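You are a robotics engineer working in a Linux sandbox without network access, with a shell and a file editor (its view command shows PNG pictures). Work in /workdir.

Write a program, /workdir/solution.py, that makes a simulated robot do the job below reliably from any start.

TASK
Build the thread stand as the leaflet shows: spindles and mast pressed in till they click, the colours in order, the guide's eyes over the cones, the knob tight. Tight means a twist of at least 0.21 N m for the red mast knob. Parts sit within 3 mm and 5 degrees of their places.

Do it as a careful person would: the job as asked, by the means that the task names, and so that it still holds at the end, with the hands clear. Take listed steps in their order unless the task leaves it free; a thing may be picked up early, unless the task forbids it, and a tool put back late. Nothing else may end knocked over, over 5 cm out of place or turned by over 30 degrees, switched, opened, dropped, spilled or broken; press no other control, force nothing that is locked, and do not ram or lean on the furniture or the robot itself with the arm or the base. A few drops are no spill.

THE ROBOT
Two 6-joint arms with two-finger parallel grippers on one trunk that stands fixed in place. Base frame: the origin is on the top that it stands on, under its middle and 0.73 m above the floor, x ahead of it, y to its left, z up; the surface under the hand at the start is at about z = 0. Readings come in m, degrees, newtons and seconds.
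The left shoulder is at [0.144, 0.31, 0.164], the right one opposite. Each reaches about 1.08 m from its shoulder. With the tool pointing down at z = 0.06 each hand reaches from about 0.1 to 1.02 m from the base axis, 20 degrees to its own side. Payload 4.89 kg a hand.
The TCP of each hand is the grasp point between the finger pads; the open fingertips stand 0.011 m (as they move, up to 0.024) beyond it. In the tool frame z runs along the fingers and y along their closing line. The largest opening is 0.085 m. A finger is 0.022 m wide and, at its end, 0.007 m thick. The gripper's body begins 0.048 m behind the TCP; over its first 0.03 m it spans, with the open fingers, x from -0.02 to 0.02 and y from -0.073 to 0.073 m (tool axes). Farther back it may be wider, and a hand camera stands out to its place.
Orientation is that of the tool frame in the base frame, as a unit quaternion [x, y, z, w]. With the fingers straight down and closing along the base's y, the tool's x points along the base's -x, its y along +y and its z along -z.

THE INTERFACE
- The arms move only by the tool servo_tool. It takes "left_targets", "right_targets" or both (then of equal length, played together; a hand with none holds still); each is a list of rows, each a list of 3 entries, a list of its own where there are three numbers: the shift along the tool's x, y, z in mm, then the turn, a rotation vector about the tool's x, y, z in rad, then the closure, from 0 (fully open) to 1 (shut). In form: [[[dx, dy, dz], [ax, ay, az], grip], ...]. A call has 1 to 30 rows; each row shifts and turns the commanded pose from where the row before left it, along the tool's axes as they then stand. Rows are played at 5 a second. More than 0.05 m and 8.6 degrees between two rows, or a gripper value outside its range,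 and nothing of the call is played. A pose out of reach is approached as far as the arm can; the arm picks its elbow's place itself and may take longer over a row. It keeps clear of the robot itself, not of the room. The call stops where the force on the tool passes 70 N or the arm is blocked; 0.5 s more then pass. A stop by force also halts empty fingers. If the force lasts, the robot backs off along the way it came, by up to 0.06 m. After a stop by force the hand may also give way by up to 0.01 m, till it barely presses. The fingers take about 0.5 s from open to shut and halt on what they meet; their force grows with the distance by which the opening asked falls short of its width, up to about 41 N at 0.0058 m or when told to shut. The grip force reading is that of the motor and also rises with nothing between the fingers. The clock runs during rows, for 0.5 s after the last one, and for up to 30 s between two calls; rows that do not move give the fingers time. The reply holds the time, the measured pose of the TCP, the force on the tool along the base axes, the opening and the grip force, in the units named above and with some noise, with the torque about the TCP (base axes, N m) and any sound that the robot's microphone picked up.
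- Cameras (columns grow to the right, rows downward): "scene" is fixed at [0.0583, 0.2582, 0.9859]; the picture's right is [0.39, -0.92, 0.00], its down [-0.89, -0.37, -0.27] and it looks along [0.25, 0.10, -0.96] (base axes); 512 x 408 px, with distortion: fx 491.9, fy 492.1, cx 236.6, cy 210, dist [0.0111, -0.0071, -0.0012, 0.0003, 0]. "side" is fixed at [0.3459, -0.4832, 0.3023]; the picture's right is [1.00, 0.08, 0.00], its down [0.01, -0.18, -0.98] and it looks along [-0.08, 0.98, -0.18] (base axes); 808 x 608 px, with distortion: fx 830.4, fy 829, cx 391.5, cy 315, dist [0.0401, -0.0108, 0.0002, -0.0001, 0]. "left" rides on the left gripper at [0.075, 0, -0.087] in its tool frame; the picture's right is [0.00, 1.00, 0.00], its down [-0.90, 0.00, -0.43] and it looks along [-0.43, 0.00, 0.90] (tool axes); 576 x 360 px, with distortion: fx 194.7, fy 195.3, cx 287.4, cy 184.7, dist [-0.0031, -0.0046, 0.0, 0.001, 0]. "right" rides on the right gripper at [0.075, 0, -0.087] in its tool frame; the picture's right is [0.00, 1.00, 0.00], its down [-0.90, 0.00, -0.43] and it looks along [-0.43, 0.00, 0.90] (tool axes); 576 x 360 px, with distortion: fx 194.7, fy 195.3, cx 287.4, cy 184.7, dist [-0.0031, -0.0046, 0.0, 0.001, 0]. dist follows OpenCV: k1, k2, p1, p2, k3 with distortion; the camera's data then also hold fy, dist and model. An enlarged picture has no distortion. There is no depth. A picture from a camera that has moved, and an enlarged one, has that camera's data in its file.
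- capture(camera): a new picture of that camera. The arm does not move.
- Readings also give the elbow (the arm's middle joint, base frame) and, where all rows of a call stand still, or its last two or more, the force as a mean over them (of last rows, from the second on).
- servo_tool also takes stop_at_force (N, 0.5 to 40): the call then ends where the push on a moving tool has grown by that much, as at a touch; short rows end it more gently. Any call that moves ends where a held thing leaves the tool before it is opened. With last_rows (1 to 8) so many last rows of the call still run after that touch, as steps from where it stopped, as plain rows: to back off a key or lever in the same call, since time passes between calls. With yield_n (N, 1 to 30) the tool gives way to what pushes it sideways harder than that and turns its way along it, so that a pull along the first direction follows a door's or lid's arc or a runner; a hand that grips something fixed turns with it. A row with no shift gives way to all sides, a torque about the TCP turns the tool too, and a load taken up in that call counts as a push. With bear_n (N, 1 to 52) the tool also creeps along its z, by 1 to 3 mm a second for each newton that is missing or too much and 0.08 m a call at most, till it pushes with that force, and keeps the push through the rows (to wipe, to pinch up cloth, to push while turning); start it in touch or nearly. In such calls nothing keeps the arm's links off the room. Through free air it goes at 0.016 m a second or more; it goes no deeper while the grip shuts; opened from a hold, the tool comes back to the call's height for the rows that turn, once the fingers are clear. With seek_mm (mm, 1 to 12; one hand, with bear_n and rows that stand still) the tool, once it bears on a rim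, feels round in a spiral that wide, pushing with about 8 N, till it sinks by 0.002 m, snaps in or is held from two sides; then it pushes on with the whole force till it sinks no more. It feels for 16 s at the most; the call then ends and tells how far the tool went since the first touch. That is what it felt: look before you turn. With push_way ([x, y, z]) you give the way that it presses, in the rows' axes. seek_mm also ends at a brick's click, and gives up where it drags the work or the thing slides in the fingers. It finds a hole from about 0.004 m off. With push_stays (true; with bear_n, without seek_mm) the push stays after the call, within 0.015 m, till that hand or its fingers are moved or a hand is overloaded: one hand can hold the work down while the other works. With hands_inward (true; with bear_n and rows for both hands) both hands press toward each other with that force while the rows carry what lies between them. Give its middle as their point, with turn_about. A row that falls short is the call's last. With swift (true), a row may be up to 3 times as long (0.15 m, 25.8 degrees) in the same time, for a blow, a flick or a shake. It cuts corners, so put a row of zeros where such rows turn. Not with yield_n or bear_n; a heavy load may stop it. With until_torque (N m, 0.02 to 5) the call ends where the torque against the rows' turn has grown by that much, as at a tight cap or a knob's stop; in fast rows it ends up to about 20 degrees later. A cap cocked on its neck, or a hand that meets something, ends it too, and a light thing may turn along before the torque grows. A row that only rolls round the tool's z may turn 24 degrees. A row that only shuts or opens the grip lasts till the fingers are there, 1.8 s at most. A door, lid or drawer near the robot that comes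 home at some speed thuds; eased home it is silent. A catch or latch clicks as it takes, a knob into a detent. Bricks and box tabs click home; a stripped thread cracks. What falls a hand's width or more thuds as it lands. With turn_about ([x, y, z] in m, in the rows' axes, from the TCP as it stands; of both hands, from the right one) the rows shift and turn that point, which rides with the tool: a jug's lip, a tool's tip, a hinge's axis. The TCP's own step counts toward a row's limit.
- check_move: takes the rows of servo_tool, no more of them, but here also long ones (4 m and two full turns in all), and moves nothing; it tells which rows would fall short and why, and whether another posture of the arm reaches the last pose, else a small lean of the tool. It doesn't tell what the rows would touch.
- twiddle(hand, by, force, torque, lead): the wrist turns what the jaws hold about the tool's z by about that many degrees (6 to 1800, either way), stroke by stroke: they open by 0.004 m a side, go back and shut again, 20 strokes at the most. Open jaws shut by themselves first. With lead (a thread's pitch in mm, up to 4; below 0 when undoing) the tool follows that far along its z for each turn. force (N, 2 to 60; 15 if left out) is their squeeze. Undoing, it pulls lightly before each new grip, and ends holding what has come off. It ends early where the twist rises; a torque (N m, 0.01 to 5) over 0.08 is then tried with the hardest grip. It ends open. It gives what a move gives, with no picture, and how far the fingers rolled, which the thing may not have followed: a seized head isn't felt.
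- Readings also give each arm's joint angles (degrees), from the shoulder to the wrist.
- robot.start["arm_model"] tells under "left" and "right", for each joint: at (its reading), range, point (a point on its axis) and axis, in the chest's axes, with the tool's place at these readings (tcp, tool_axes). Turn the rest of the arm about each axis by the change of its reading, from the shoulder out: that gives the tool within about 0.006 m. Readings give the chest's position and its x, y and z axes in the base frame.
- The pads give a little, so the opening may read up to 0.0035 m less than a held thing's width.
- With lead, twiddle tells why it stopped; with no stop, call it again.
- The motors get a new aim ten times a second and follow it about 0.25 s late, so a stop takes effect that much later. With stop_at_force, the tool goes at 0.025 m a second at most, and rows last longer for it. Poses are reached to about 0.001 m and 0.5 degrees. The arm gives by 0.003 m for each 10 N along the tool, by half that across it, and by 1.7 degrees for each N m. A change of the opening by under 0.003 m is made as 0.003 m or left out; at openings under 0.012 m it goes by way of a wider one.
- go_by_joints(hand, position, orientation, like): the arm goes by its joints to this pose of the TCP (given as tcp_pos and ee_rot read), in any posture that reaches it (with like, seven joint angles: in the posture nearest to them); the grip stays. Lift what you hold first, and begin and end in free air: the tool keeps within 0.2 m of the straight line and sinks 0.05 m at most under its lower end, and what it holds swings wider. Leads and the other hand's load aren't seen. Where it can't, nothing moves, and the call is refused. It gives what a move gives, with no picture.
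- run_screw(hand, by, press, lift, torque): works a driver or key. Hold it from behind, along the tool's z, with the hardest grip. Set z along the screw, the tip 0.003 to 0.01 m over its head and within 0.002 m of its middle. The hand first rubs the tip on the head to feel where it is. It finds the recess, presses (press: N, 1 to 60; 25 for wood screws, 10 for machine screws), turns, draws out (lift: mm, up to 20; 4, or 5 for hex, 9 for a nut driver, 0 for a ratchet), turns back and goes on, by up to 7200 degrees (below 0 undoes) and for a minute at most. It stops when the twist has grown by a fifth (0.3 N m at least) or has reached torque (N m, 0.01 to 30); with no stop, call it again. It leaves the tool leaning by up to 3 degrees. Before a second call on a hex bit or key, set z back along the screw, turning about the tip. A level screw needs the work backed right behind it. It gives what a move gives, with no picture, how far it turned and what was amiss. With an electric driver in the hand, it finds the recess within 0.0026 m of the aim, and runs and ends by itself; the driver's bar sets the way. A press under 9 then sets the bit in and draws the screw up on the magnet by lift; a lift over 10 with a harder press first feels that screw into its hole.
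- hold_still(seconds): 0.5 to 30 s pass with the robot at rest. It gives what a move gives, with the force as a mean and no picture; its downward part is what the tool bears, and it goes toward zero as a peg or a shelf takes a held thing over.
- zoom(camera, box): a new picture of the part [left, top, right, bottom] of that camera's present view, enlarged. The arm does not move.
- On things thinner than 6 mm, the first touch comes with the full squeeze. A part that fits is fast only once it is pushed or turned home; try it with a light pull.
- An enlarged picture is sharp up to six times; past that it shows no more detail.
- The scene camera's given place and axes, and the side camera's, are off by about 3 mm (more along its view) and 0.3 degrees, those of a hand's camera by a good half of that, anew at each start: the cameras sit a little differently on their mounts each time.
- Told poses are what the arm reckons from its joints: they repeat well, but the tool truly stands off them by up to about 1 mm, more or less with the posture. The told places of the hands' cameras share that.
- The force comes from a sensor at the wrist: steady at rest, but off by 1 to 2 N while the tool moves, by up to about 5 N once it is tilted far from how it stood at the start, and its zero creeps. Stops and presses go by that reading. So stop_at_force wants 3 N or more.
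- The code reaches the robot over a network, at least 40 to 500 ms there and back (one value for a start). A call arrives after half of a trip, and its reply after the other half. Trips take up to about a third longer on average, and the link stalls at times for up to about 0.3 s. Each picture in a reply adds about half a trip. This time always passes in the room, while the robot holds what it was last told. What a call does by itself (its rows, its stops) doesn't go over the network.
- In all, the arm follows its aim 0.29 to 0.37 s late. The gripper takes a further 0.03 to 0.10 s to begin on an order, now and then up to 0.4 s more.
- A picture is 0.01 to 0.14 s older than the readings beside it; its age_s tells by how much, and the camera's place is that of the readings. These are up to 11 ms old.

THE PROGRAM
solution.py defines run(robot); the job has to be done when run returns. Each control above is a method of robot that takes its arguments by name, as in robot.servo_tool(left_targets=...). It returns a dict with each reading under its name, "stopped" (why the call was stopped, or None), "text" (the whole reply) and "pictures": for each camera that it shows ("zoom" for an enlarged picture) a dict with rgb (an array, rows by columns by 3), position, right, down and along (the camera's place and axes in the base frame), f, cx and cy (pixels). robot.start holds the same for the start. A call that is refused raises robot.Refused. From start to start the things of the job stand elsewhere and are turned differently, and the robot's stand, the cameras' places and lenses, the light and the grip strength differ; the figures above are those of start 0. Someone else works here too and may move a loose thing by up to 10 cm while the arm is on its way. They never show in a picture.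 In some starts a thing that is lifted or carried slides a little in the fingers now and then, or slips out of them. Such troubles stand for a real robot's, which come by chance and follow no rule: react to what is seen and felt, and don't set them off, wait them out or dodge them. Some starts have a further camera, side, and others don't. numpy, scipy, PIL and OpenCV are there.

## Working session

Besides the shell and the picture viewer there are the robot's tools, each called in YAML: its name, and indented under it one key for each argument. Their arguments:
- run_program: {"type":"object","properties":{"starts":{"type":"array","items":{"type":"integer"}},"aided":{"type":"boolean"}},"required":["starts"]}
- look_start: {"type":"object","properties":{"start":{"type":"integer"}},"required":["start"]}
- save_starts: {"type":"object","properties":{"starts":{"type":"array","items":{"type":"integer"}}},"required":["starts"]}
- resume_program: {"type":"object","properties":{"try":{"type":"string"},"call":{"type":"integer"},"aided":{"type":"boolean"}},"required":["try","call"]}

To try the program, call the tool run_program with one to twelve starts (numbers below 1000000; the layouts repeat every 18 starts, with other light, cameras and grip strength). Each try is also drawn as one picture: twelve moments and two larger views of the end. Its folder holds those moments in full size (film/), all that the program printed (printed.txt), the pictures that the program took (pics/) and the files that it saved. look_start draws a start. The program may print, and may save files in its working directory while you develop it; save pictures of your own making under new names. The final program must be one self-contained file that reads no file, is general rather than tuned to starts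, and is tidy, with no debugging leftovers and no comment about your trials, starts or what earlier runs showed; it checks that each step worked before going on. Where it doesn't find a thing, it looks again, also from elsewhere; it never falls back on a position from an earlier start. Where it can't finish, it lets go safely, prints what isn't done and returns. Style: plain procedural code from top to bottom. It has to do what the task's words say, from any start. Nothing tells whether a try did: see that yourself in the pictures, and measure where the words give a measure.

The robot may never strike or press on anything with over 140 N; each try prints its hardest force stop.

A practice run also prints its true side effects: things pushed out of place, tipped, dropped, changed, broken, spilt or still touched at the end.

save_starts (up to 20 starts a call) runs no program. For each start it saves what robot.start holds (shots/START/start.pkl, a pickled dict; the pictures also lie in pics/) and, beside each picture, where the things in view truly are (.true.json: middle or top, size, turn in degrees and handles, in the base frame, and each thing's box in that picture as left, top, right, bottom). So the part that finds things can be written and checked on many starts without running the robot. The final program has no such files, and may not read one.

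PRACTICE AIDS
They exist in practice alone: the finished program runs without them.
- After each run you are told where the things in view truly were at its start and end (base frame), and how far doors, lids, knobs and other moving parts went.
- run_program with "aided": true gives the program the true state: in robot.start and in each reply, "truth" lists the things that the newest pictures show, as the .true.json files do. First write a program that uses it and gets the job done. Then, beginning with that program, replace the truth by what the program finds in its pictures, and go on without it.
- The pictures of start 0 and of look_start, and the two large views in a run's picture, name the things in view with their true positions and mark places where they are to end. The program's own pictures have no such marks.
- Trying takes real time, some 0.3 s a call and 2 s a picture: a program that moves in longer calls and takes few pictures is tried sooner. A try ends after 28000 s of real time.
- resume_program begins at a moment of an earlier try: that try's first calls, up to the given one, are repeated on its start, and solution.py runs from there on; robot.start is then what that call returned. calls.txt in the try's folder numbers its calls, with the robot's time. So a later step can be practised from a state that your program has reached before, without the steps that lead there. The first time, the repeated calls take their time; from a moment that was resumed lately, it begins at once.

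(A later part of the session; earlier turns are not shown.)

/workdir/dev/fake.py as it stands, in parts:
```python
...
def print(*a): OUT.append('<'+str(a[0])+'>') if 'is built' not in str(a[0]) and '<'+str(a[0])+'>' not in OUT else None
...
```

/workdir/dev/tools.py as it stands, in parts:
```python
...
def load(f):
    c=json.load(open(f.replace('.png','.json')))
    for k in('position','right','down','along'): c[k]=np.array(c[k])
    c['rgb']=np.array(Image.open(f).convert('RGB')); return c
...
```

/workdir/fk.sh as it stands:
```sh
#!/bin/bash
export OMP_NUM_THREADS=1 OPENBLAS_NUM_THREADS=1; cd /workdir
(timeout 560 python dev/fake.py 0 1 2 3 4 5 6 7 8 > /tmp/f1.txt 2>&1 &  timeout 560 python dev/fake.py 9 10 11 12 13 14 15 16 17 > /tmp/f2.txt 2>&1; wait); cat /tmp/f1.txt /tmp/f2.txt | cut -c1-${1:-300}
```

```bash
cd /workdir && cat src/80* src/85* src/90*
```

```text
# ---------------------------------------------------------------- taking a part

def reach_for(hand, name, grip):
    """Brings the open fingers around a part, looking at it on the way."""
    planned = THINGS[name]["T"]

    def target():
        return spun_like(THINGS[name]["T"], planned, 1 if GRIPS[kind_of(name)]["same"] < 90 else 360) @ grip

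    STATE["opening"][hand] = open_for(name)
    travel(hand, ready_pose(hand, name, target()))
    look_around(hand)
    if distance(tool_pose(hand), backed(name, target())) > 0.015:
        confirm(hand, name)
        slide(hand, backed(name, target()))
    confirm(hand, name)
    if distance(THINGS[name]["T"], planned) > 0.007:
        raise Trouble(f"the {name} has moved")
    settle(hand, backed(name, target()))
    if slide(hand, target(), 0.005, stop_at_force=5)["stopped"]:
        STATE["mishaps"].append((name, hand, target()))
        settle(hand, backed(name, tool_pose(hand), 0.01))
        raise Trouble(f"the fingers met something on the way to the {name}")
    settle(hand, target())
    if lies(planned):      # the fingers go down as far as they can, to get past its middle
        slide(hand, shifted(target(), -Z * REACH_DOWN), 0.001, stop_at_force=3)


def pick(hand, name, grip):
    """Takes a part and lifts it free."""
    reach_for(hand, name, grip)
    width = GRIPS[kind_of(name)]["width"] * MM
    STATE["opening"][hand] = set_fingers(hand, 0)[hand + "_width"]
    if abs(STATE["opening"][hand] - width) > 4 * MM:
        set_fingers(hand, open_for(name))
        STATE["mishaps"].append((name, hand, tool_pose(hand)))
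        settle(hand, backed(name, tool_pose(hand)))
        lose(name)
        raise Trouble(f"the fingers did not close on the {name} as they should")
    inside = inverse(tool_pose(hand)) @ THINGS[name]["T"]
    inside[1, 3] -= apply(inside, pinch_point(name))[1]
    STATE["held"][hand] = dict(name=name, grip=inside, taken=inside, width=width)
    note(name, THINGS[name]["T"])
    slide(hand, shifted(tool_pose(hand), Z * LIFT), 0.01)


def pinch_point(name):
    return Z * (GRIPS[kind_of(name)]["floor"] + 8) * MM


def measure_grip(hand):
    """Finds how the part sits in the fingers: as it did, or slid and swung between the pads."""
    load, tool = STATE["held"][hand], tool_pose(hand)
    name, T = load["name"], tool @ load["taken"]
    if lies(T):
        return
    view = take_close(hand, corners_of(moved(shape_of(name), T)), 0.02)
    options = dict(axes=tool[:3, :3], pivot=pinch_point(name))
    sway = 0.15 if kind_of(name) == "spindle" else 1      # a spindle's mirroring shaft shows little of its lean
    share, sights, found = best_fit(name, [T], view, (1.5, 0.5, 1, 0.1, sway, 0.1), **options)
    snap("grip", name, view, T, found, share, sights)  #D
    pinch, steps = pose(apply(T, pinch_point(name)), tool[:3, :3]), np.arange(-6, 7) * int(sway)
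    guesses = [shifted(pinch @ pose(X * aside * MM, turn(Y, swing * DEG)) @ inverse(pinch) @ T, -Z * down * MM)
               for aside, swing, down in product(set(steps[::2] * 1.5), set(steps * 3), range(-9, 31, 2))]
    guesses = likeliest(shape_of(name), guesses, view, 8)
    slid = best_fit(name, guesses, view, (4 * sway, 0.5, 4, 0.1, 4 * sway, 0.1), **options)
    snap("slid", name, view, T, slid[2], *slid[:2])  #D
    if slid[0] > max(share + 0.12, 0.65):
        share, sights, found = slid
        load["taken"] = inverse(tool) @ found
        log("  accept", np.round(twist_between(T, found) / np.repeat([MM, DEG], 3)).astype(int).tolist())  #D
    if share > 0.45:
        load["grip"] = inverse(tool) @ found
    log_held(hand)  #D


def likeliest(s, guesses, view, count):
    """The guesses at a shape's pose whose edges fall most nearly on edges of the picture."""
    T = guesses[len(guesses) // 2]
    points, tangents = edges_of(moved(s, T), view["camera"][:3, 3])
    shown = ~hidden(points, view["camera"][:3, 3], moved(s, T)["solids"])
    points, tangents = apply(inverse(T), points[shown]), tangents[shown] @ T[:3, :3]
    slope = ((view["gx"] + 1j * view["gy"]) ** 2).sum(2)
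    slope /= np.abs(slope) + 6 * view["grain"] ** 2
    field = cv2.GaussianBlur(np.dstack([slope.real, slope.imag]), (0, 0), 0.8 * MM * view["f"] / distance(T, view["camera"]))

    def score(A):
        pixels, normals, _ = edge_pixels(view, apply(A, points), tangents @ A[:3, :3].T)
        return (sample(field, pixels[:, None])[:, 0] @ [1, 1j] * (normals @ [1, -1j]) ** 2).real.mean()

    return sorted(guesses, key=score, reverse=True)[:count]


# ---------------------------------------------------------------- setting a part into its seat

SEATED = (1.5, 1.5, 1, 1, 1, 2)


def carry_over(hand, seat):
    """Takes the held part to above a seat; returns the seat as spun to suit the arm, or None if there is no way."""
    load = STATE["held"][hand]
    name, grip, rise = load["name"], inverse(load["grip"]), seat["depth"] + HOVER
    scene, options = setting(hand, alone=True), []
    for extra in range(0, 360, GRIPS[kind_of(name)]["same"]):
        T = seat_pose(seat) @ spin(extra) @ grip
        cost = grip_cost(scene, name, shifted(T, Z * REACH_DOWN * lies(seat["T"])), rise)
        if cost < np.inf and (name != "knob" or not seat["on"] or lean_of(T) > 174 * DEG):
            options.append((cost + roll_cost(hand, T, joints(hand)), extra, T))
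    for _, extra, T in sorted(options, key=lambda option: option[0])[:6]:
        make_way(hand, [T, shifted(T, Z * rise)])
        paths = [path_to(setting(hand), tool_pose(hand), shifted(T, Z * rise)), straight(hand, shifted(T, Z * rise), T)]
        if paths[0] is not None and in_reach(hand, paths):
            follow(hand, paths[0], shifted(T, Z * rise))
            return dict(seat, T=seat["T"] @ spin(extra))
    return None


def tool_over(hand, seat, height):
    """The tool's pose that holds its part at this height over a seat."""
    return shifted(seat_pose(seat), Z * height) @ inverse(STATE["held"][hand]["grip"])


def height_over(hand, seat):
    return (tool_pose(hand) @ STATE["held"][hand]["grip"] - seat_pose(seat))[2, 3]


def lower(hand, seat, force):
    """Lowers the held part till it meets this force, slowly at the rim and at the bottom; tells whether it did."""
    heights = [height_over(hand, seat)]
    while len(heights) < 2 or heights[-1] > -4 * MM:
        heights.append(heights[-1] - (2 if min(abs(heights[-1] - seat["depth"]), heights[-1]) < 8 * MM else 5) * MM)
    reply = play(hand, [shifted(aimed(hand), Z * (height - heights[0])) for height in heights[1:]], stop_at_force=force)
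    log("  lowered to", round(height_over(hand, seat) / MM, 1))  #D
    return bool(reply["stopped"])


def push_down(hand, force, shifts):
    """Presses straight down with a steady force while the tool goes through these shifts."""
    play(hand, [shifted(aimed(hand), shift) for shift in shifts], bear_n=force, push_way=(-tool_pose(hand)[2, :3]).tolist())


def force_on(hand):
    return np.array(STATE["reading"][hand + "_ft_force"])


def feel_for_hole(hand, seat, radius):
    """Rubs the held part round in a small spiral, pressing lightly, till it sinks or is held from the side."""
    first, rest, out = height_over(hand, seat), force_on(hand), np.sqrt(np.linspace(0, 1, 61))
    spiral = radius * out[:, None] * np.stack([np.cos(8 * np.pi * out), np.sin(8 * np.pi * out), 0 * out], 1)
    for steps in np.diff(np.vstack([spiral, spiral[-1] / 2, spiral[0]]), axis=0).reshape(-1, 2, 3):
        push_down(hand, 4, np.cumsum(steps, 0))
        if height_over(hand, seat) < first - 2 * MM or np.linalg.norm((force_on(hand) - rest)[:2]) > 7:
            break
    log("  felt to", round(height_over(hand, seat) / MM, 1))  #D


def sight_mast(hand):
    """Looks past the held part at the mast's tip, which tells its place better than the base far below does."""
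    here, T = tool_pose(hand), THINGS["base"]["T"]
    for aside in (0.03, -0.03):
        if room_along(setting(hand), here, here @ pose(Y * aside)) > 0.004:
            settle(hand, here @ pose(Y * aside))
            break
    whole = assembly("base")
    tip = (whole["points"][:, 2] > 0.17) & (np.linalg.norm(whole["points"][:, :2] - [0, MAST_Y * MM], axis=1) < 0.02)
    tip = shape(whole["points"][tip], whole["tangents"][tip], solids=whole["solids"])
    view, around = take_close(hand, apply(T, tip["points"])), solids_around(*family("base"))
    found = fit(tip, T, [view], (2, 2, 0.3, 0.01, 0.01, 0.01), (2, 1.2, 0.8, 0.6), around)
    share, sights = agreement(tip, found, [view], around)
    snap("tip", "base", view, T, found, share, sights)  #D
    if share > 0.6 and sights > 0.4:
        note("base", found)


def insert(hand, seat):
    """Lines the held part up with a seat by sight and lowers it to the bottom."""
    name = STATE["held"][hand]["name"]
    look_around(hand)
    measure_grip(hand)
    if seat["on"]:
        confirm(hand, seat["on"])
        if name in ("guide", "knob"):
            sight_mast(hand)
            settle(hand, tool_over(hand, seat, seat["depth"] + HOVER))
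        settle(hand, tool_over(hand, seat, seat["depth"] + 6 * MM))
        if name not in ("guide", "knob"):
            confirm(hand, seat["on"])
        measure_grip(hand)
    settle(hand, tool_over(hand, seat, seat["depth"] + 3 * MM))
    touched, entered = lower(hand, seat, 4), max(seat["depth"] / 3, 3 * MM)
    for force, radius in ((8, 2.6 * MM), (14, 4.5 * MM)) if touched and seat["on"] else ():
        if height_over(hand, seat) > entered:
            feel_for_hole(hand, seat, radius)
        if height_over(hand, seat) > 3.5 * MM:
            lower(hand, seat, force)
    if not touched or (seat["on"] and height_over(hand, seat) > entered):
        settle(hand, shifted(tool_pose(hand), Z * (seat["depth"] + HOVER - height_over(hand, seat))))
        raise Trouble(f"the {name} did not go in")


def let_go(hand, seat):
    """Opens the fingers, draws them back and checks that the part is in its seat."""
    name = STATE["held"].pop(hand)["name"]
    note(name, seat_pose(seat), seat["on"])
    set_fingers(hand, open_for(name))
    settle(hand, backed(name, tool_pose(hand), 0.01))
    if seat["on"]:
        confirm(hand, seat["on"])
    T = locate(hand, name, seat_pose(seat), SEATED)
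    if not clicked() and (T is None or distance(T, seat_pose(seat)) > 3.5 * MM):
        lose(name)
        raise Trouble(f"the {name} does not sit where it was put")
    if not seat["on"]:
        note(name, T)


def move(name, seat):
    """Takes a part, unless a hand has it already, and lowers it into a seat; returns the seat as spun, or None."""
    if not hand_with(name):
        way = choose_way(name, seat)
        while way and way[0] not in STATE["calibrated"]:
            calibrate_closely(way[0])
            way = choose_way(name, seat)
        if way is None:
            return None
        pick(way[0], name, way[1])
        measure_grip(way[0])
    spun = carry_over(hand_with(name), seat)
    if spun:
        insert(hand_with(name), spun)
    return spun


def foreseen(steps, work):
    """What work() gives in the room as it will be after these steps."""
    now = dict(THINGS)
    for names, seat in steps:
        for name in [name for name in names if THINGS[name]["on"] != "base"][:1]:
            THINGS[name] = dict(T=seat_pose(seat), on="base", lost=False)
    result = work()
    THINGS.update(now)
    return result


def relay_seats(name, then, steps=()):
    """Yields free places from which, after these steps, a part can be taken on to the seat then."""
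    for seat in free_seats(name)[:150]:
        if then is None or foreseen(steps, lambda: next(ways_to_carry(name, seat_pose(seat), then), None)):
            yield seat


def can_bring(name, seat):
    """Whether there is a grip that takes a part to a seat; one that lies may be laid down another way round first."""
    T = THINGS[name]["T"]
    return bool(next(ways_to_carry(name, T, seat), None)
                or lies(T) and next(ways_to_carry(name, T, dict(on=None, T=T, depth=0.0)), None)
                and next(relay_seats(name, seat), None))


def set_aside(name, then=None, steps=()):
    """Sets a part down in a free place."""
    spun = next(filter(None, (move(name, seat) for seat in islice(relay_seats(name, then, steps), 8))), None)
    if spun is None:
        raise Trouble(f"there is no way to move the {name}")
    let_go(hand_with(name), spun)


def bring(name, seat):
    """Lowers a part into its seat, by way of a free place where one grip does not serve both ends."""
    spun = move(name, seat)
    if spun is None:
        set_aside(name, seat)
        spun = move(name, seat)
    if spun is None:
        raise Trouble(f"there is no way to bring the {name} to its seat")
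    return spun


# ---------------------------------------------------------------- pressing home and tightening

KNOB_TIGHT = make_seat("base", (0, MAST_Y, 234))


def clicked():
    return any(word in STATE["heard"] for word in ("snap", "click"))


def over_top(name, heading, tilt):
    """The tool's pose in which the shut fingers' lowest edge touches the middle of a part's top."""
    top = apply(THINGS[name]["T"], Z * GRIPS[kind_of(name)]["top"] * MM)
    return facing(top, heading * DEG, tilt * DEG) @ pose((0.01 * np.sign(tilt), 0, -fingertip(0)))


def press_home(name):
    """Presses on a part's top with shut fingers, ever harder, till it clicks."""
    options = []
    for hand in HANDS:
        scene = setting(hand, [name], alone=True, opening=0.0)
        for heading, tilt in product(range(0, 360, 20), (0, 15, 30, -15)):
            T = over_top(name, heading, tilt)
            cost = room_cost(room_along(scene, shifted(T, Z * 0.025), shifted(T, -Z * 0.004)))
            if cost < np.inf:
                cost += abs(tilt) / 15 + 1.5 * (hand != STATE["busy"]) + roll_cost(hand, T, joints(hand))
                options.append((cost, hand, heading, tilt))
    if not options:
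        raise Trouble(f"there is no way to press on the {name}")
    _, hand, heading, tilt = min(options)
    make_way(hand, [over_top(name, heading, tilt)])
    if hand not in STATE["calibrated"]:
        calibrate_closely(hand)
    travel(hand, shifted(over_top(name, heading, tilt), Z * 0.025))
    confirm(hand, "base")
    set_fingers(hand, 0)
    T = over_top(name, heading, tilt)
    settle(hand, shifted(T, Z * 0.006))
    touched = slide(hand, shifted(T, -Z * 0.004), 0.002, stop_at_force=4)["stopped"]
    for force in (15, 25, 35, 45, 52):
        if touched and not clicked() and tool_pose(hand)[2, 3] > T[2, 3] - 0.004:
            push_down(hand, force, np.zeros((6, 3)))
    settle(hand, shifted(T, Z * 0.03))
    if not touched:
        lose(name)
    if not clicked():
        raise Trouble(f"the {name} did not click")


def twist_on(hand):
    """Grips the knob, rolls it slowly on and opens; tells whether it resisted with the torque of a tight knob."""
    set_fingers(hand, 0)
    reply = play(hand, [aimed(hand) @ spin(1.5 * (i + 1)) for i in range(30)], until_torque=0.3)
    set_fingers(hand, open_for("knob"))
    log("  twist", reply[hand + "_wrist_torque"], reply["stopped"])  #D
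    return "torque grew" in (reply["stopped"] or "")


def tighten(seat):
    """Screws the knob down on the guide; seat is where it sits when it is tight."""
    hand = hand_with("knob")
    if hand:
        note("knob", tool_pose(hand) @ STATE["held"].pop(hand)["grip"], "base")
    else:
        hand, grip, _ = next(ways_to_carry("knob", THINGS["knob"]["T"], seat), (None, None, None))
        if hand is None:
            raise Trouble("there is no way to the knob")
        make_way(hand, [THINGS["knob"]["T"] @ grip])
        reach_for(hand, "knob", grip)
    STATE["opening"][hand] = open_for("knob")
    for _ in range(6):
        reply = call("twiddle", hand=hand, by=1800, force=15, torque=0.28, lead=1.0)
        tight = "torque asked" in reply["text"] and twist_on(hand)
        if tight or reply[hand + "_width"] < 0.03:
            break
    set_fingers(hand, open_for("knob"))
    settle(hand, backed("knob", tool_pose(hand), 0.01))
    note("knob", seat_pose(seat), "base")
    confirm(hand, "base")
    if locate(hand, "knob", seat_pose(seat), SEATED) is None:
        lose("knob")
        raise Trouble("the knob is not down on the guide")
    if not tight:
        raise Trouble("the knob is not tight")


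# ---------------------------------------------------------------- the job

def list_steps():
    """The leaflet's steps as (parts that may be used, seat); the sockets far from the left arm are filled first."""
    def socket(i):
        return apply(THINGS["base"]["T"], np.array([SOCKET_X[i], SOCKET_Y, 0]) * MM)

    order = sorted(range(3), key=lambda i: -np.linalg.norm(socket(i) - STATE["arm"]["left"]["foot"]))
    return ([(SPINDLES, make_seat("base", (SOCKET_X[i], SOCKET_Y, 16), 34)) for i in order]
            + [(HOLDERS, make_seat("base", (SOCKET_X[i], SOCKET_Y, 34), 106)) for i in order]
            + [((CONES[i],), make_seat("base", (SOCKET_X[i], SOCKET_Y, 38), 106)) for i in order]
            + [(("mast",), make_seat("base", (0, MAST_Y, 16), 42)),
               (("guide",), make_seat("base", (0, MAST_Y, 216), 244)),
               (("knob",), make_seat("base", (0, MAST_Y, 240), 244))])


def next_part(names, seat):
    """Of like parts, the one that is in the seat or in a hand already, else the free one that is easiest to bring."""
    free = [name for name in names if THINGS[name]["on"] != "base"]
    begun = [name for name in names if hand_with(name) or name == sitter(seat)]
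    if begun or len(free) < 2:
        return (begun + free + list(names))[0]
    free.sort(key=lambda name: -distance(THINGS[name]["T"], pose(STATE["arm"]["left"]["foot"])) - lies(THINGS[name]["T"]))
    return next((name for name in free if can_bring(name, seat)), free[0])


def save_from_blocking(steps):
    """Sets aside each later part that the growing stand would put out of the hands' reach."""
    for i, ((name, *others), seat) in enumerate(steps):
        if i and not others and not foreseen(steps[:i], lambda: can_take(name)) and can_take(name):
            set_aside(name, seat, steps[:i])


def do_step(steps):
    names, seat = steps[0]
    find_lost({name: [seat, KNOB_TIGHT] if name == "knob" else [seat] for name in names})
    name = next_part(names, seat)
    log("== step", name)  #D
    if THINGS[name]["on"] != "base":
        STATE["heard"] = ""
        spun = bring(name, seat)
        hand = hand_with(name)
        if kind_of(name) in RODS and not clicked():
            slide(hand, shifted(tool_pose(hand), -Z * 0.007), 0.0015, stop_at_force=15)
        if name != "knob":
            let_go(hand, spun)
    if kind_of(name) in RODS and not clicked():
        press_home(name)
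    if name == "knob":
        tighten(KNOB_TIGHT)


def persist(work, *arguments, attempts=7):
    """Does a piece of work, beginning it anew after a trouble; tells whether it got done."""
    for _ in range(attempts):
        try:
            work(*arguments)
            return True
        except (Trouble, STATE["robot"].Refused) as trouble:
            print(trouble)
            log("!! trouble", trouble)  #D
    return False


def put_down(hand):
    """Lowers what a hand holds till it rests on whatever is below, and lets go."""
    name, height = STATE["held"][hand]["name"], lowest_point(setting(hand), joints(hand))
    slide(hand, shifted(tool_pose(hand), -Z * (height + 3 * MM)), 0.005, stop_at_force=4)
    note(name, tool_pose(hand) @ STATE["held"].pop(hand)["grip"])
    set_fingers(hand, open_for(name))
    settle(hand, backed(name, tool_pose(hand)))


def withdraw():
    """Sets down what a hand still holds and raises both hands clear."""
    for hand in list(STATE["held"]):
        if not any(thing["lost"] for thing in THINGS.values()):
            persist(set_aside, STATE["held"][hand]["name"], attempts=1)
        if hand in STATE["held"]:
            put_down(hand)
    for hand in HANDS:
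        path = way_out(setting(hand), joints(hand), 0.07)[1]
        if len(path) > 1:
            follow(hand, path, forward(hand, path[-1])[0][0])


def run(robot):
    dev_begin(robot)  #D
    STATE.update(robot=robot, reading=robot.start, opening={hand: 0.085 for hand in HANDS})
    read_arm_model(robot.start)
    read_cameras(robot.start)
    if not persist(survey, robot.start, attempts=1):
        return print("Not done: the parts were not all found, so nothing is built.")
    steps = list_steps()
    while steps:
        persist(save_from_blocking, steps, attempts=2)
        if not persist(do_step, steps):
            break
        steps.pop(0)
    persist(withdraw, attempts=2)
    print("Not done: " + ", ".join(kind_of(names[0]) for names, _ in steps) if steps else "The thread stand is built.")
```

```bash
cd /workdir && cat dev/log.py | head -120; ls; ls tries 2>/dev/null | tail -30
```

```text
# ---- dev logging
import pickle, time
DEV = dict(n=0, truth={}, snaps=[], t0=time.time())
def show(T): return f"({T[0,3]*1e3:.1f},{T[1,3]*1e3:.1f},{T[2,3]*1e3:.1f}) y{yaw_of(T)/DEG:.1f} l{lean_of(T)/DEG:.1f}"
def log(*a):
    with open('log.txt', 'a') as f: print(*a, file=f)
def log_truth(truth):
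    if isinstance(truth, dict): truth = sum([v if isinstance(v, list) else v['things'] for v in truth.values()], [])
    if truth: DEV['last'] = truth
    for t in truth or []:
        seen = DEV['truth'].setdefault(t['name'], [])
        key = np.r_[t['centre'], t.get('tilt', 0) * 5e-4]
        if not any(np.abs(key - k).max() < 0.0025 for k in seen):
            seen.append(key)
            if DEV['n'] > 16: log('      TRUE', t['name'], t['centre'], t['yaw'], t.get('tilt'))
def log_call(control, arguments, reply):
    DEV['n'] += 1
    log_truth(reply.get('truth'))
    if control in ('capture', 'zoom'): return
    if control == 'check_move':
        if 'fall short' in reply['text']: log('    check_move:', reply['text'][:300].replace('\n', ' '))
        return
    h = arguments.get('hand') or next((k.split('_')[0] for k in arguments if k.endswith('_targets')), 'left')
    extra = [l[:110] for l in reply['text'].split('\n') if not l.startswith(('t:', 'left_', 'right_', 'chest', 'left joints', 'right joints', 'truth'))]
    extra = [l.split(';')[0].replace('the force on the tool changed by as much as was asked', 'FORCE') for l in extra]
    opts = {k: v for k, v in arguments.items() if not k.endswith('_targets') and k not in ('push_way', 'hand')}
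    log(f"    #{DEV['n']} t{reply['t']:.0f} {h[0]} n{len(arguments.get(h + '_targets', []))}", opts or '', np.round(np.array(reply[h + '_tcp_pos']) * 1e3, 1).tolist(),
        'F', reply[h + '_ft_force'], f"w{reply[h + '_width'] * 1e3:.1f}", extra or '')
def snap(what, name, view, T0, T, share, sights):
    d = twist_between(T0, T) / np.repeat([MM, DEG], 3)
    log(f"  {what} #{DEV['n']} {name} a{share:.2f} s{sights:.2f} {show(T)} d{np.round(d, 1).tolist()}")
    slim = {k: v for k, v in view.items() if k not in ('gx', 'gy', 'image', 'mask')}
    slim['mask'] = cv2.imencode('.png', view['mask'])[1]
    with open('snaps.pkl', 'ab') as f:
        pickle.dump(dict(n=DEV['n'], what=what, name=name, view=slim, T0=T0, T=T, things={k: dict(v) for k, v in THINGS.items()}, room=dict(ROOM), mounts=dict(MOUNTS),
                         held={k: dict(v) for k, v in STATE['held'].items()}, opening=dict(STATE['opening']), arm=STATE['arm'],
                         reading={k: v for k, v in STATE['reading'].items() if k not in ('pictures', 'truth')}), f)
KINDWORD = dict(spindle='steel spindle', holder='black cone holder', cone='thread cone', mast='square mast', guide='white thread guide', knob='red mast knob')
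MIDDLE = dict(spindle=(0, 0, .045), holder=(0, 0, .018), cone=(0, 0, .054), mast=(0, 0, .114), guide=(0, -.0295, .009), knob=(0, 0, .01))
def log_held(hand):
    load = STATE['held'][hand]; k = kind_of(load['name']); T = tool_pose(hand) @ load['grip']; c = apply(T, MIDDLE[k])
    ts = [t for t in DEV.get('last', []) if KINDWORD[k] in t['name']]
    if ts:
        t = min(ts, key=lambda t: np.linalg.norm(t['centre'] - c))
        log('      HELD', load['name'], 'true-believed', np.round((t['centre'] - c) * 1e3).tolist(), 'tilt true', t.get('tilt'), f'believed {lean_of(T)/DEG:.1f}')
def dev_begin(robot):
    log_truth(robot.start.get('truth'))
def slim_view(v):
    v = {k: x for k, x in v.items() if k not in ('gx', 'gy')}; v['image'] = v['image'].clip(0, 255).astype('u1'); return v
def log_fallen(name, certainty, T, found, views, close, spot):
    mid = lambda A: f"{np.round(apply(A, MIDDLE[kind_of(name)]) * 1e3).tolist()} l{lean_of(A) / DEG:.0f}"
    log('  fallen', name, f'{certainty:.2f}', mid(T), '->', *[f'{c:.2f} {mid(A)}' for c, A in found[:1]])
    with open('fallen.pkl', 'ab') as f:
        pickle.dump(dict(name=name, T=T, spot=spot, views=[slim_view(v) for v in views], close=[slim_view(v) for v in close], things={k: dict(v) for k, v in THINGS.items()},
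                         room=dict(ROOM), mounts=dict(MOUNTS), arm=STATE['arm'], truth=DEV.get('last')), f)
__pycache__
build.sh
dev
fk.sh
keep
lg.sh
mont.py
pics
runs
shots
solution.py
src
start0
tab.py
v
```

```bash
cd /workdir && ./fk.sh 200
```

```text
0 L0 L0|sp L15|sp L15|sp L30|ho R0|ho R0|ho R0|te R0|cr R0|pi R0|ma R30|gu R0|kn R0 NOIK NOIK NOIK <the knob is not tight> !|kn NOIK NOIK NOIK !|kn !|kn NOIK NOIK NOIK !|kn NOIK NOIK NOIK !|kn NOIK NO
1 |sp L15 L15|sp L15|sp L15|ho L30|ho L30|ho L30|te R0 R0|cr R0|pi R0|ma R15|gu R0|kn R15 R0 <the knob is not tight> !|kn !|kn !|kn !|kn !|kn !|kn ! <Not done: knob> sim 7489 cpu 27
2 |sp R15 R15|sp R0|sp R15|ho R0|ho R0|ho R15|te R0|cr R0|pi R0|ma R15|gu R0|kn R30 R0 <the knob is not tight> !|kn !|kn !|kn !|kn !|kn !|kn ! <Not done: knob> sim 7454 cpu 26
3 |sp L15 L15|sp L0|sp L0|ho L0|ho L0|ho L15|pi L0|te L15|cr L0|ma L0|gu L0|kn L15 R0 R0 NOIK NOIK NOIK <the knob is not tight> !|kn !|kn NOIK NOIK NOIK !|kn NOIK NOIK NOIK !|kn NOIK NOIK NOIK !|kn !|
4 |sp L15 L15|sp L0|sp L0|ho L0|ho L0|ho L15|te L15|cr L0|pi L0|ma L15|gu L15|kn R30x R30 R30 R0 <the knob is not tight> !|kn !|kn !|kn !|kn !|kn !|kn ! <Not done: knob> sim 7472 cpu 32
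5 |sp L15 L15|sp L0|sp L15|ho L0|ho L15|ho L30|pi L0|cr L0|te R0 R0|ma R15|gu R0|kn R30 R0 <the knob is not tight> !|kn !|kn !|kn !|kn !|kn !|kn ! <Not done: knob> sim 7500 cpu 29
6 |sp L15 L15|sp L0|sp R0 R0|ho R0|ho R0|ho R0|pi R0|cr R0|te R0|ma R30|gu R0|kn R30 R0 <the knob is not tight> !|kn !|kn !|kn !|kn !|kn !|kn ! <Not done: knob> sim 7490 cpu 29
7 |sp L15 L15|sp L0|sp L15|ho L30|ho L0|ho L30|te R0 R0|cr R0|pi R0|ma R30|gu R0|kn R15 R0 <the knob is not tight> !|kn !|kn !|kn !|kn !|kn !|kn ! <Not done: knob> sim 7507 cpu 34
8 |sp L15 L15|sp L0|sp L15|ho L0|ho L30|ho R15 R15|te R0|cr R0|pi R15|ma L0|gu L0|kn L30 R0 <the knob is not tight> !|kn !|kn !|kn !|kn !|kn !|kn ! <Not done: knob> sim 7508 cpu 27
9 |sp L15 L15|sp L15|sp L15|ho L30|ho L30|ho L30|te L15|cr L15|pi L0|ma R30 R30|gu R30|kn R15 R0 <the knob is not tight> !|kn !|kn !|kn !|kn !|kn !|kn ! <Not done: knob> sim 7495 cpu 28
10 R15 R15|sp R15|sp R15|sp R15|ho R0|ho R0|ho R0|te R0|cr R0|pi R0|ma R30|gu R0|kn R0 <the knob is not tight> !|kn !|kn !|kn !|kn !|kn !|kn ! <Not done: knob> sim 7468 cpu 26
11 |sp L15 L15|sp L0|sp L15|ho L0|ho L15|ho L30|te L0|cr L0|pi L0|ma L15|gu L15|kn L30 R0 R0 <the knob is not tight> !|kn !|kn !|kn !|kn !|kn !|kn ! <Not done: knob> sim 7472 cpu 26
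12 |sp R15 R15|sp R15|sp R15|ho R0|ho R0|ho R0|te R0|cr R0|pi R0|ma R15|gu R0|kn L0 L0 NOIK NOIK NOIK <the knob is not tight> !|kn !|kn !|kn !|kn !|kn !|kn ! <Not done: knob> sim 7451 cpu 27
13 |sp L0 L0|sp L15|sp R30 R30|ho R0|ho R0|ho R0|te R0|cr R0|pi R0|ma R30|gu R0|kn R15 R0 <the knob is not tight> !|kn !|kn !|kn !|kn !|kn !|kn ! <Not done: knob> sim 7487 cpu 29
Traceback (most recent call last):
  File "/workdir/dev/fake.py", line 48, in <module>
    st=setup(l); ROOM['cameras'].clear(); OUT.clear(); t0=time.time(); r=Fake(st); run(r)
                                                                                   ~~~^^^
  File "/tmp/all_src.py", line 2149, in run
    if not persist(do_step, steps):
           ~~~~~~~^^^^^^^^^^^^^^^^
  File "/tmp/all_src.py", line 2109, in persist
    work(*arguments)
    ~~~~^^^^^^^^^^^^
  File "/tmp/all_src.py", line 2102, in do_step
    tighten(KNOB_TIGHT)
    ~~~~~~~^^^^^^^^^^^^
  File "/tmp/all_src.py", line 2035, in tighten
    reach_for(hand, "knob", grip)
    ~~~~~~~~~^^^^^^^^^^^^^^^^^^^^
  File "/tmp/all_src.py", line 1700, in reach_for
    travel(hand, ready_pose(hand, name, target()))
    ~~~~~~^^^^^^^^^^^^^^^^^^^^^^^^^^^^^^^^^^^^^^^^
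  File "/tmp/all_src.py", line 956, in travel
    follow(hand, path, goal)
    ~~~~~~^^^^^^^^^^^^^^^^^^
  File "/tmp/all_src.py", line 941, in follow
    reply = play(hand, poses[:-1] + [goal])
  File "/tmp/all_src.py", line 917, in play
    reply = call("servo_tool", **{hand + "_targets": rows[first:first + 30]}, **options)
  File "/tmp/all_src.py", line 880, in call
    reply = getattr(STATE["robot"], control)(**arguments)
  File "/workdir/dev/fake.py", line 10, in servo_tool
    assert np.linalg.norm(d)<=50 and np.linalg.norm(a)<=8.6*DEG,(d,a)
           ^^^^^^^^^^^^^^^^^^^^^^^^^^^^^^^^^^^^^^^^^^^^^^^^^^^^
AssertionError: ([0.0035621902735316624, -0.0005400609772443499, 45.81920795956656], [5.878589819778169e-17, -4.3089710315071247e-16, -0.8304619924448416])
```

```bash
cd /workdir && cat dev/fake.py; python - <<'E'
import pickle,numpy as np
s=pickle.load(open('shots/0/start.pkl','rb'))
print(s['arm_model']['left']['range'], s['arm_model']['right']['range'])
E
ls runs | tail -30
```

```text
exec(open('/workdir/dev/off.py').read())
OUT=[]
class Fake:
    class Refused(Exception): pass
    def __init__(s,st): s.start=st; s.r=dict(st); s.t=0
    def reply(s,**k): s.r=dict(s.r,t=s.t,stopped=None,text=''); return dict(s.r,**k)
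    def servo_tool(s,**k):
        h='left' if 'left_targets' in k else 'right'; T=tool_pose(h); rows=k[h+'_targets']; assert 1<=len(rows)<=30
        for d,a,g in rows:
            assert np.linalg.norm(d)<=50 and np.linalg.norm(a)<=8.6*DEG,(d,a)
            T=T@pose(np.array(d)*MM,turn(a,1))
        if k.get('stop_at_force') and g==1 and h not in STATE['held']: T=shifted(T,Z*.004)
        s.t+=.7+.2*len(rows); q=solve_joints(h,T)
        if q is None: OUT.append('NOIK'); q=joints(h)
        w=.085*(1-g)
        if g==1:
            near=[n for n in THINGS if kind_of(n) in GRIPS and block_gaps(apply(T,Z*.018),placed_shape(n)['blocks'])<.008]
            w=STATE['held'][h]['width'] if h in STATE['held'] else GRIPS[kind_of(near[-1])]['width']*MM if near else 0
        s.r=dict(s.r); s.r.update({h+'_tcp_pos':T[:3,3].tolist(),h+'_ee_rot':Rotation.from_matrix(T[:3,:3]).as_quat().tolist(),h+'_joint angles':(np.insert(q,2,0)/DEG).tolist(),h+'_width':w})
        if 'bear_n' in k: return s.reply(text='heard: snap')
        if k.get('stop_at_force') and g==1: return s.reply(stopped='force')
        if 'until_torque' in k: return s.reply(**{h+'_wrist_torque':[0,0,.3]})
        return s.reply()
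    def check_move(s,**k): assert len(next(iter(k.values())))<=30; return dict(text='')
    def twiddle(s,**k): s.t+=160; return s.reply(text='torque asked')
def sighting(hand,name,T,*a,**k): return 1,1,T
def look_around(h): pass
def sight_mast(h): pass
def measure_grip(h): pass
def calibrate_closely(hand):
    eyes=[]
    while len(eyes)<3 and look_at(THINGS["base"]["T"][:3,3],0.18,eyes,[hand]): pass
    if len(eyes)<3: OUT.append(f'cal{len(eyes)}')
    STATE['calibrated'].add(hand)
def survey(st):
    for h in HANDS: slide(h,shifted(tool_pose(h),Z*max(.34-tool_pose(h)[2,3],0)))
    ROOM["area"]=cv2.convexHull(np.vstack([corners_of(placed_shape(n)) for n in standing(BYSTANDERS)])[:,:2].astype(np.float32))
    TWEAK()
def TWEAK(): pass
def log(*a):
    if a[0]=='== step': OUT.append('|'+a[1][:2])
    if a[0]=='  way': OUT.append(a[2][0].upper()+a[3][5:]+('' if all(a[4]) else 'x'))
    if a[0]=='!! trouble': OUT.append('!')
_print=print
def print(*a): OUT.append('<'+str(a[0])+'>') if 'is built' not in str(a[0]) and '<'+str(a[0])+'>' not in OUT else None
if sys.argv[0].endswith('fake.py'):
  for l in map(int,sys.argv[1:]):
    st=setup(l); ROOM['cameras'].clear(); OUT.clear(); t0=time.time(); r=Fake(st); run(r)
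    _print(l,' '.join(OUT).replace(' |','|'),f'sim {r.t:.0f} cpu {time.time()-t0:.0f}',flush=True)
[[-170.0, 170.0], [-95.0, 112.0], [0.0, 0.0], [2.0, 164.0], [-66.0, 273.0], [-170.0, 170.0], [-175.0, 175.0]] [[-170.0, 170.0], [-95.0, 112.0], [0.0, 0.0], [2.0, 164.0], [-66.0, 273.0], [-170.0, 170.0], [-175.0, 175.0]]
019_start1
019_start2
019_start3
019_start4
019_start5
019_start6
019_start7
019_start8
020_start0
021_start0
022_start0
023_start0
024_start10
024_start11
024_start12
024_start14
024_start36
024_start4
024_start8
024_start9
025_start13
025_start15
025_start16
025_start17
026_start49
026_start51
026_start52
027_start51
027_start52
027_start53
```

```bash
cd /workdir && for d in runs/024* runs/027*; do grep -h "locate #.* base " $d/log.txt 2>/dev/null | awk -v d=$d '{a=substr($4,2); s=substr($5,2); if (a<0.72) printf "%s %s a%s s%s %s\n", d,$2,a,s,$0}' | cut -c1-160; done | cut -d' ' -f1-4,10- | head -70
```

```text
runs/024_start10 #202 a0.71 s0.36 a0.71 s0.36 (261.8,250.7,-0.8) y-63.4 l0.0 d[-0.4, -0.2, -0.8, 0.0, -0.0, 0.0]
runs/024_start14 #179 a0.71 s0.28 a0.71 s0.28 (279.8,440.2,0.2) y-3.6 l0.0 d[-0.2, 0.1, 0.2, -0.0, 0.0, -0.1]
runs/024_start14 #322 a0.69 s1.00 a0.69 s1.00 (280.0,440.4,0.5) y-3.5 l0.1 d[0.5, -0.0, 0.5, -0.0, -0.1, 0.1]
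runs/024_start14 #361 a0.63 s0.74 a0.63 s0.74 (279.6,441.0,1.5) y-3.5 l0.1 d[-0.4, 0.6, 1.5, 0.1, -0.1, -0.1]
runs/024_start14 #377 a0.57 s0.90 a0.57 s0.90 (279.4,440.8,0.7) y-3.7 l0.2 d[-0.1, 0.3, 0.7, 0.1, -0.1, -0.2]
runs/024_start36 #172 a0.71 s0.91 a0.71 s0.91 (248.2,331.2,0.2) y-15.4 l0.1 d[-0.2, 0.1, 0.2, -0.1, 0.1, -0.1]
runs/027_start51 #339 a0.71 s0.54 a0.71 s0.54 (136.6,198.7,-1.0) y147.4 l0.1 d[0.1, 0.8, -1.0, -0.1, 0.1, -0.3]
runs/027_start51 #542 a0.71 s0.70 a0.71 s0.70 (136.6,197.8,-0.5) y147.2 l0.2 d[-0.0, 0.0, -0.5, -0.2, 0.1, -0.2]
runs/027_start51 #552 a0.69 s0.82 a0.69 s0.82 (136.3,197.5,-0.9) y147.4 l0.1 d[-0.3, -0.3, -0.9, -0.1, 0.1, 0.2]
runs/027_start51 #564 a0.69 s0.83 a0.69 s0.83 (136.6,197.7,-0.8) y147.5 l0.1 d[-0.3, 0.1, -0.8, -0.1, 0.1, 0.3]
runs/027_start52 #304 a0.67 s0.19 a0.67 s0.19 (239.7,208.3,0.0) y-92.9 l0.0 d[2.2, -0.4, 0.0, -0.0, 0.0, -3.5]
runs/027_start52 #324 a0.28 s0.81 a0.28 s0.81 (240.9,210.7,-0.1) y-92.9 l0.0 d[1.2, 2.4, -0.1, 0.0, 0.0, -0.0]
runs/027_start52 #387 a0.71 s0.62 a0.71 s0.62 (237.6,209.2,0.3) y-89.4 l0.1 d[1.4, 0.3, 0.3, -0.1, -0.1, -0.1]
runs/027_start52 #389 a0.71 s0.67 a0.71 s0.67 (237.5,209.2,0.5) y-89.5 l0.1 d[-0.2, 0.0, 0.5, -0.0, -0.1, -0.0]
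runs/027_start52 #412 a0.69 s0.53 a0.69 s0.53 (237.3,208.3,0.8) y-89.4 l0.1 d[-0.4, -0.8, 0.8, 0.1, -0.0, 0.0]
runs/027_start52 #507 a0.57 s0.41 a0.57 s0.41 (234.7,209.4,0.2) y-89.8 l0.1 d[-2.3, -0.0, 0.2, -0.0, 0.0, -0.5]
runs/027_start52 #515 a0.69 s0.60 a0.69 s0.60 (236.3,208.9,0.4) y-89.4 l0.2 d[1.6, -0.4, 0.4, -0.1, 0.1, 0.4]
runs/027_start53 #385 a0.38 s0.19 a0.38 s0.19 (309.1,219.0,0.0) y-90.1 l0.0 d[-0.1, -0.2, 0.0, 0.0, 0.0, 0.0]
runs/027_start53 #398 a0.41 s0.20 a0.41 s0.20 (308.9,218.9,-0.2) y-90.1 l0.0 d[-1.1, 0.8, -0.2, 0.0, 0.0, 0.1]
runs/027_start53 #411 a0.32 s0.19 a0.32 s0.19 (309.4,218.7,0.3) y-90.0 l0.0 d[-0.6, 1.0, 0.3, 0.0, -0.0, 0.3]
runs/027_start53 #424 a0.39 s0.19 a0.39 s0.19 (309.2,219.2,-0.2) y-90.1 l0.0 d[-0.5, 1.3, -0.2, -0.0, -0.0, 0.2]
runs/027_start53 #437 a0.32 s0.18 a0.32 s0.18 (309.4,219.1,0.1) y-90.0 l0.0 d[-0.4, 1.2, 0.1, 0.0, 0.0, 0.2]
```

```bash
cd /workdir && cat dev/sn.py; python dev/sn.py 024_start14 322 361 377
```

```text
exec(open('/workdir/dev/off.py').read())
def snaps(run):
    out=[]
    with open(glob.glob(f'/workdir/runs/{run}*/snaps.pkl')[0],'rb') as f:
        while True:
            try: out.append(dict(pickle.load(f),dir=f.name[:-9]))
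            except EOFError: return out
def restore(s):
    """sets the globals as they were and gives the view"""
    THINGS.clear(); THINGS.update({k:dict(v) for k,v in s['things'].items()}); ROOM.update(s['room']); MOUNTS.update(s['mounts'])
    STATE.update(held={k:dict(v) for k,v in s['held'].items()},opening=dict(s['opening']),arm=s['arm'],reading=s['reading'])
    SHAPES.update(posts=fixed_posts(), plate=at(bar(196, 60, 80, 110), -23)); SHAPES["robot"] = join(SHAPES["posts"], SHAPES["plate"])
    v=dict(s['view']); k=sum(l.split()[-1] in('capture','zoom') and int(l.split()[0])<=s['n'] for l in open(s['dir']+'calls.txt')); fs=sorted((f for f in glob.glob(s['dir']+'pics/*.png') if '/000_' not in f),key=lambda f:int(f.split('/')[-1].split('_')[0]))[k-1:]
    m=make_view(v['name'],load(fs[0])); v.update(image=m['image'],gx=m['gx'],gy=m['gy'],mask=cv2.imdecode(v['mask'],0)); return v
OFF=1
def picture(s,T=None,k=1.0):
    v=restore(s); n=s['name']
    return overlay(v,[(assembly(n),s['T'] if T is None else T)],k,solids_around(*family(n)),f"#{s['n']} {s['what']} {n}")
if sys.argv[0].endswith('sn.py'):
    S=snaps(sys.argv[1]); want=list(map(int,sys.argv[2:])); ims=[picture(s) for s in S if s['n'] in want and s['what']!='slid']
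    sheet(ims,min(3,len(ims)),560)
```

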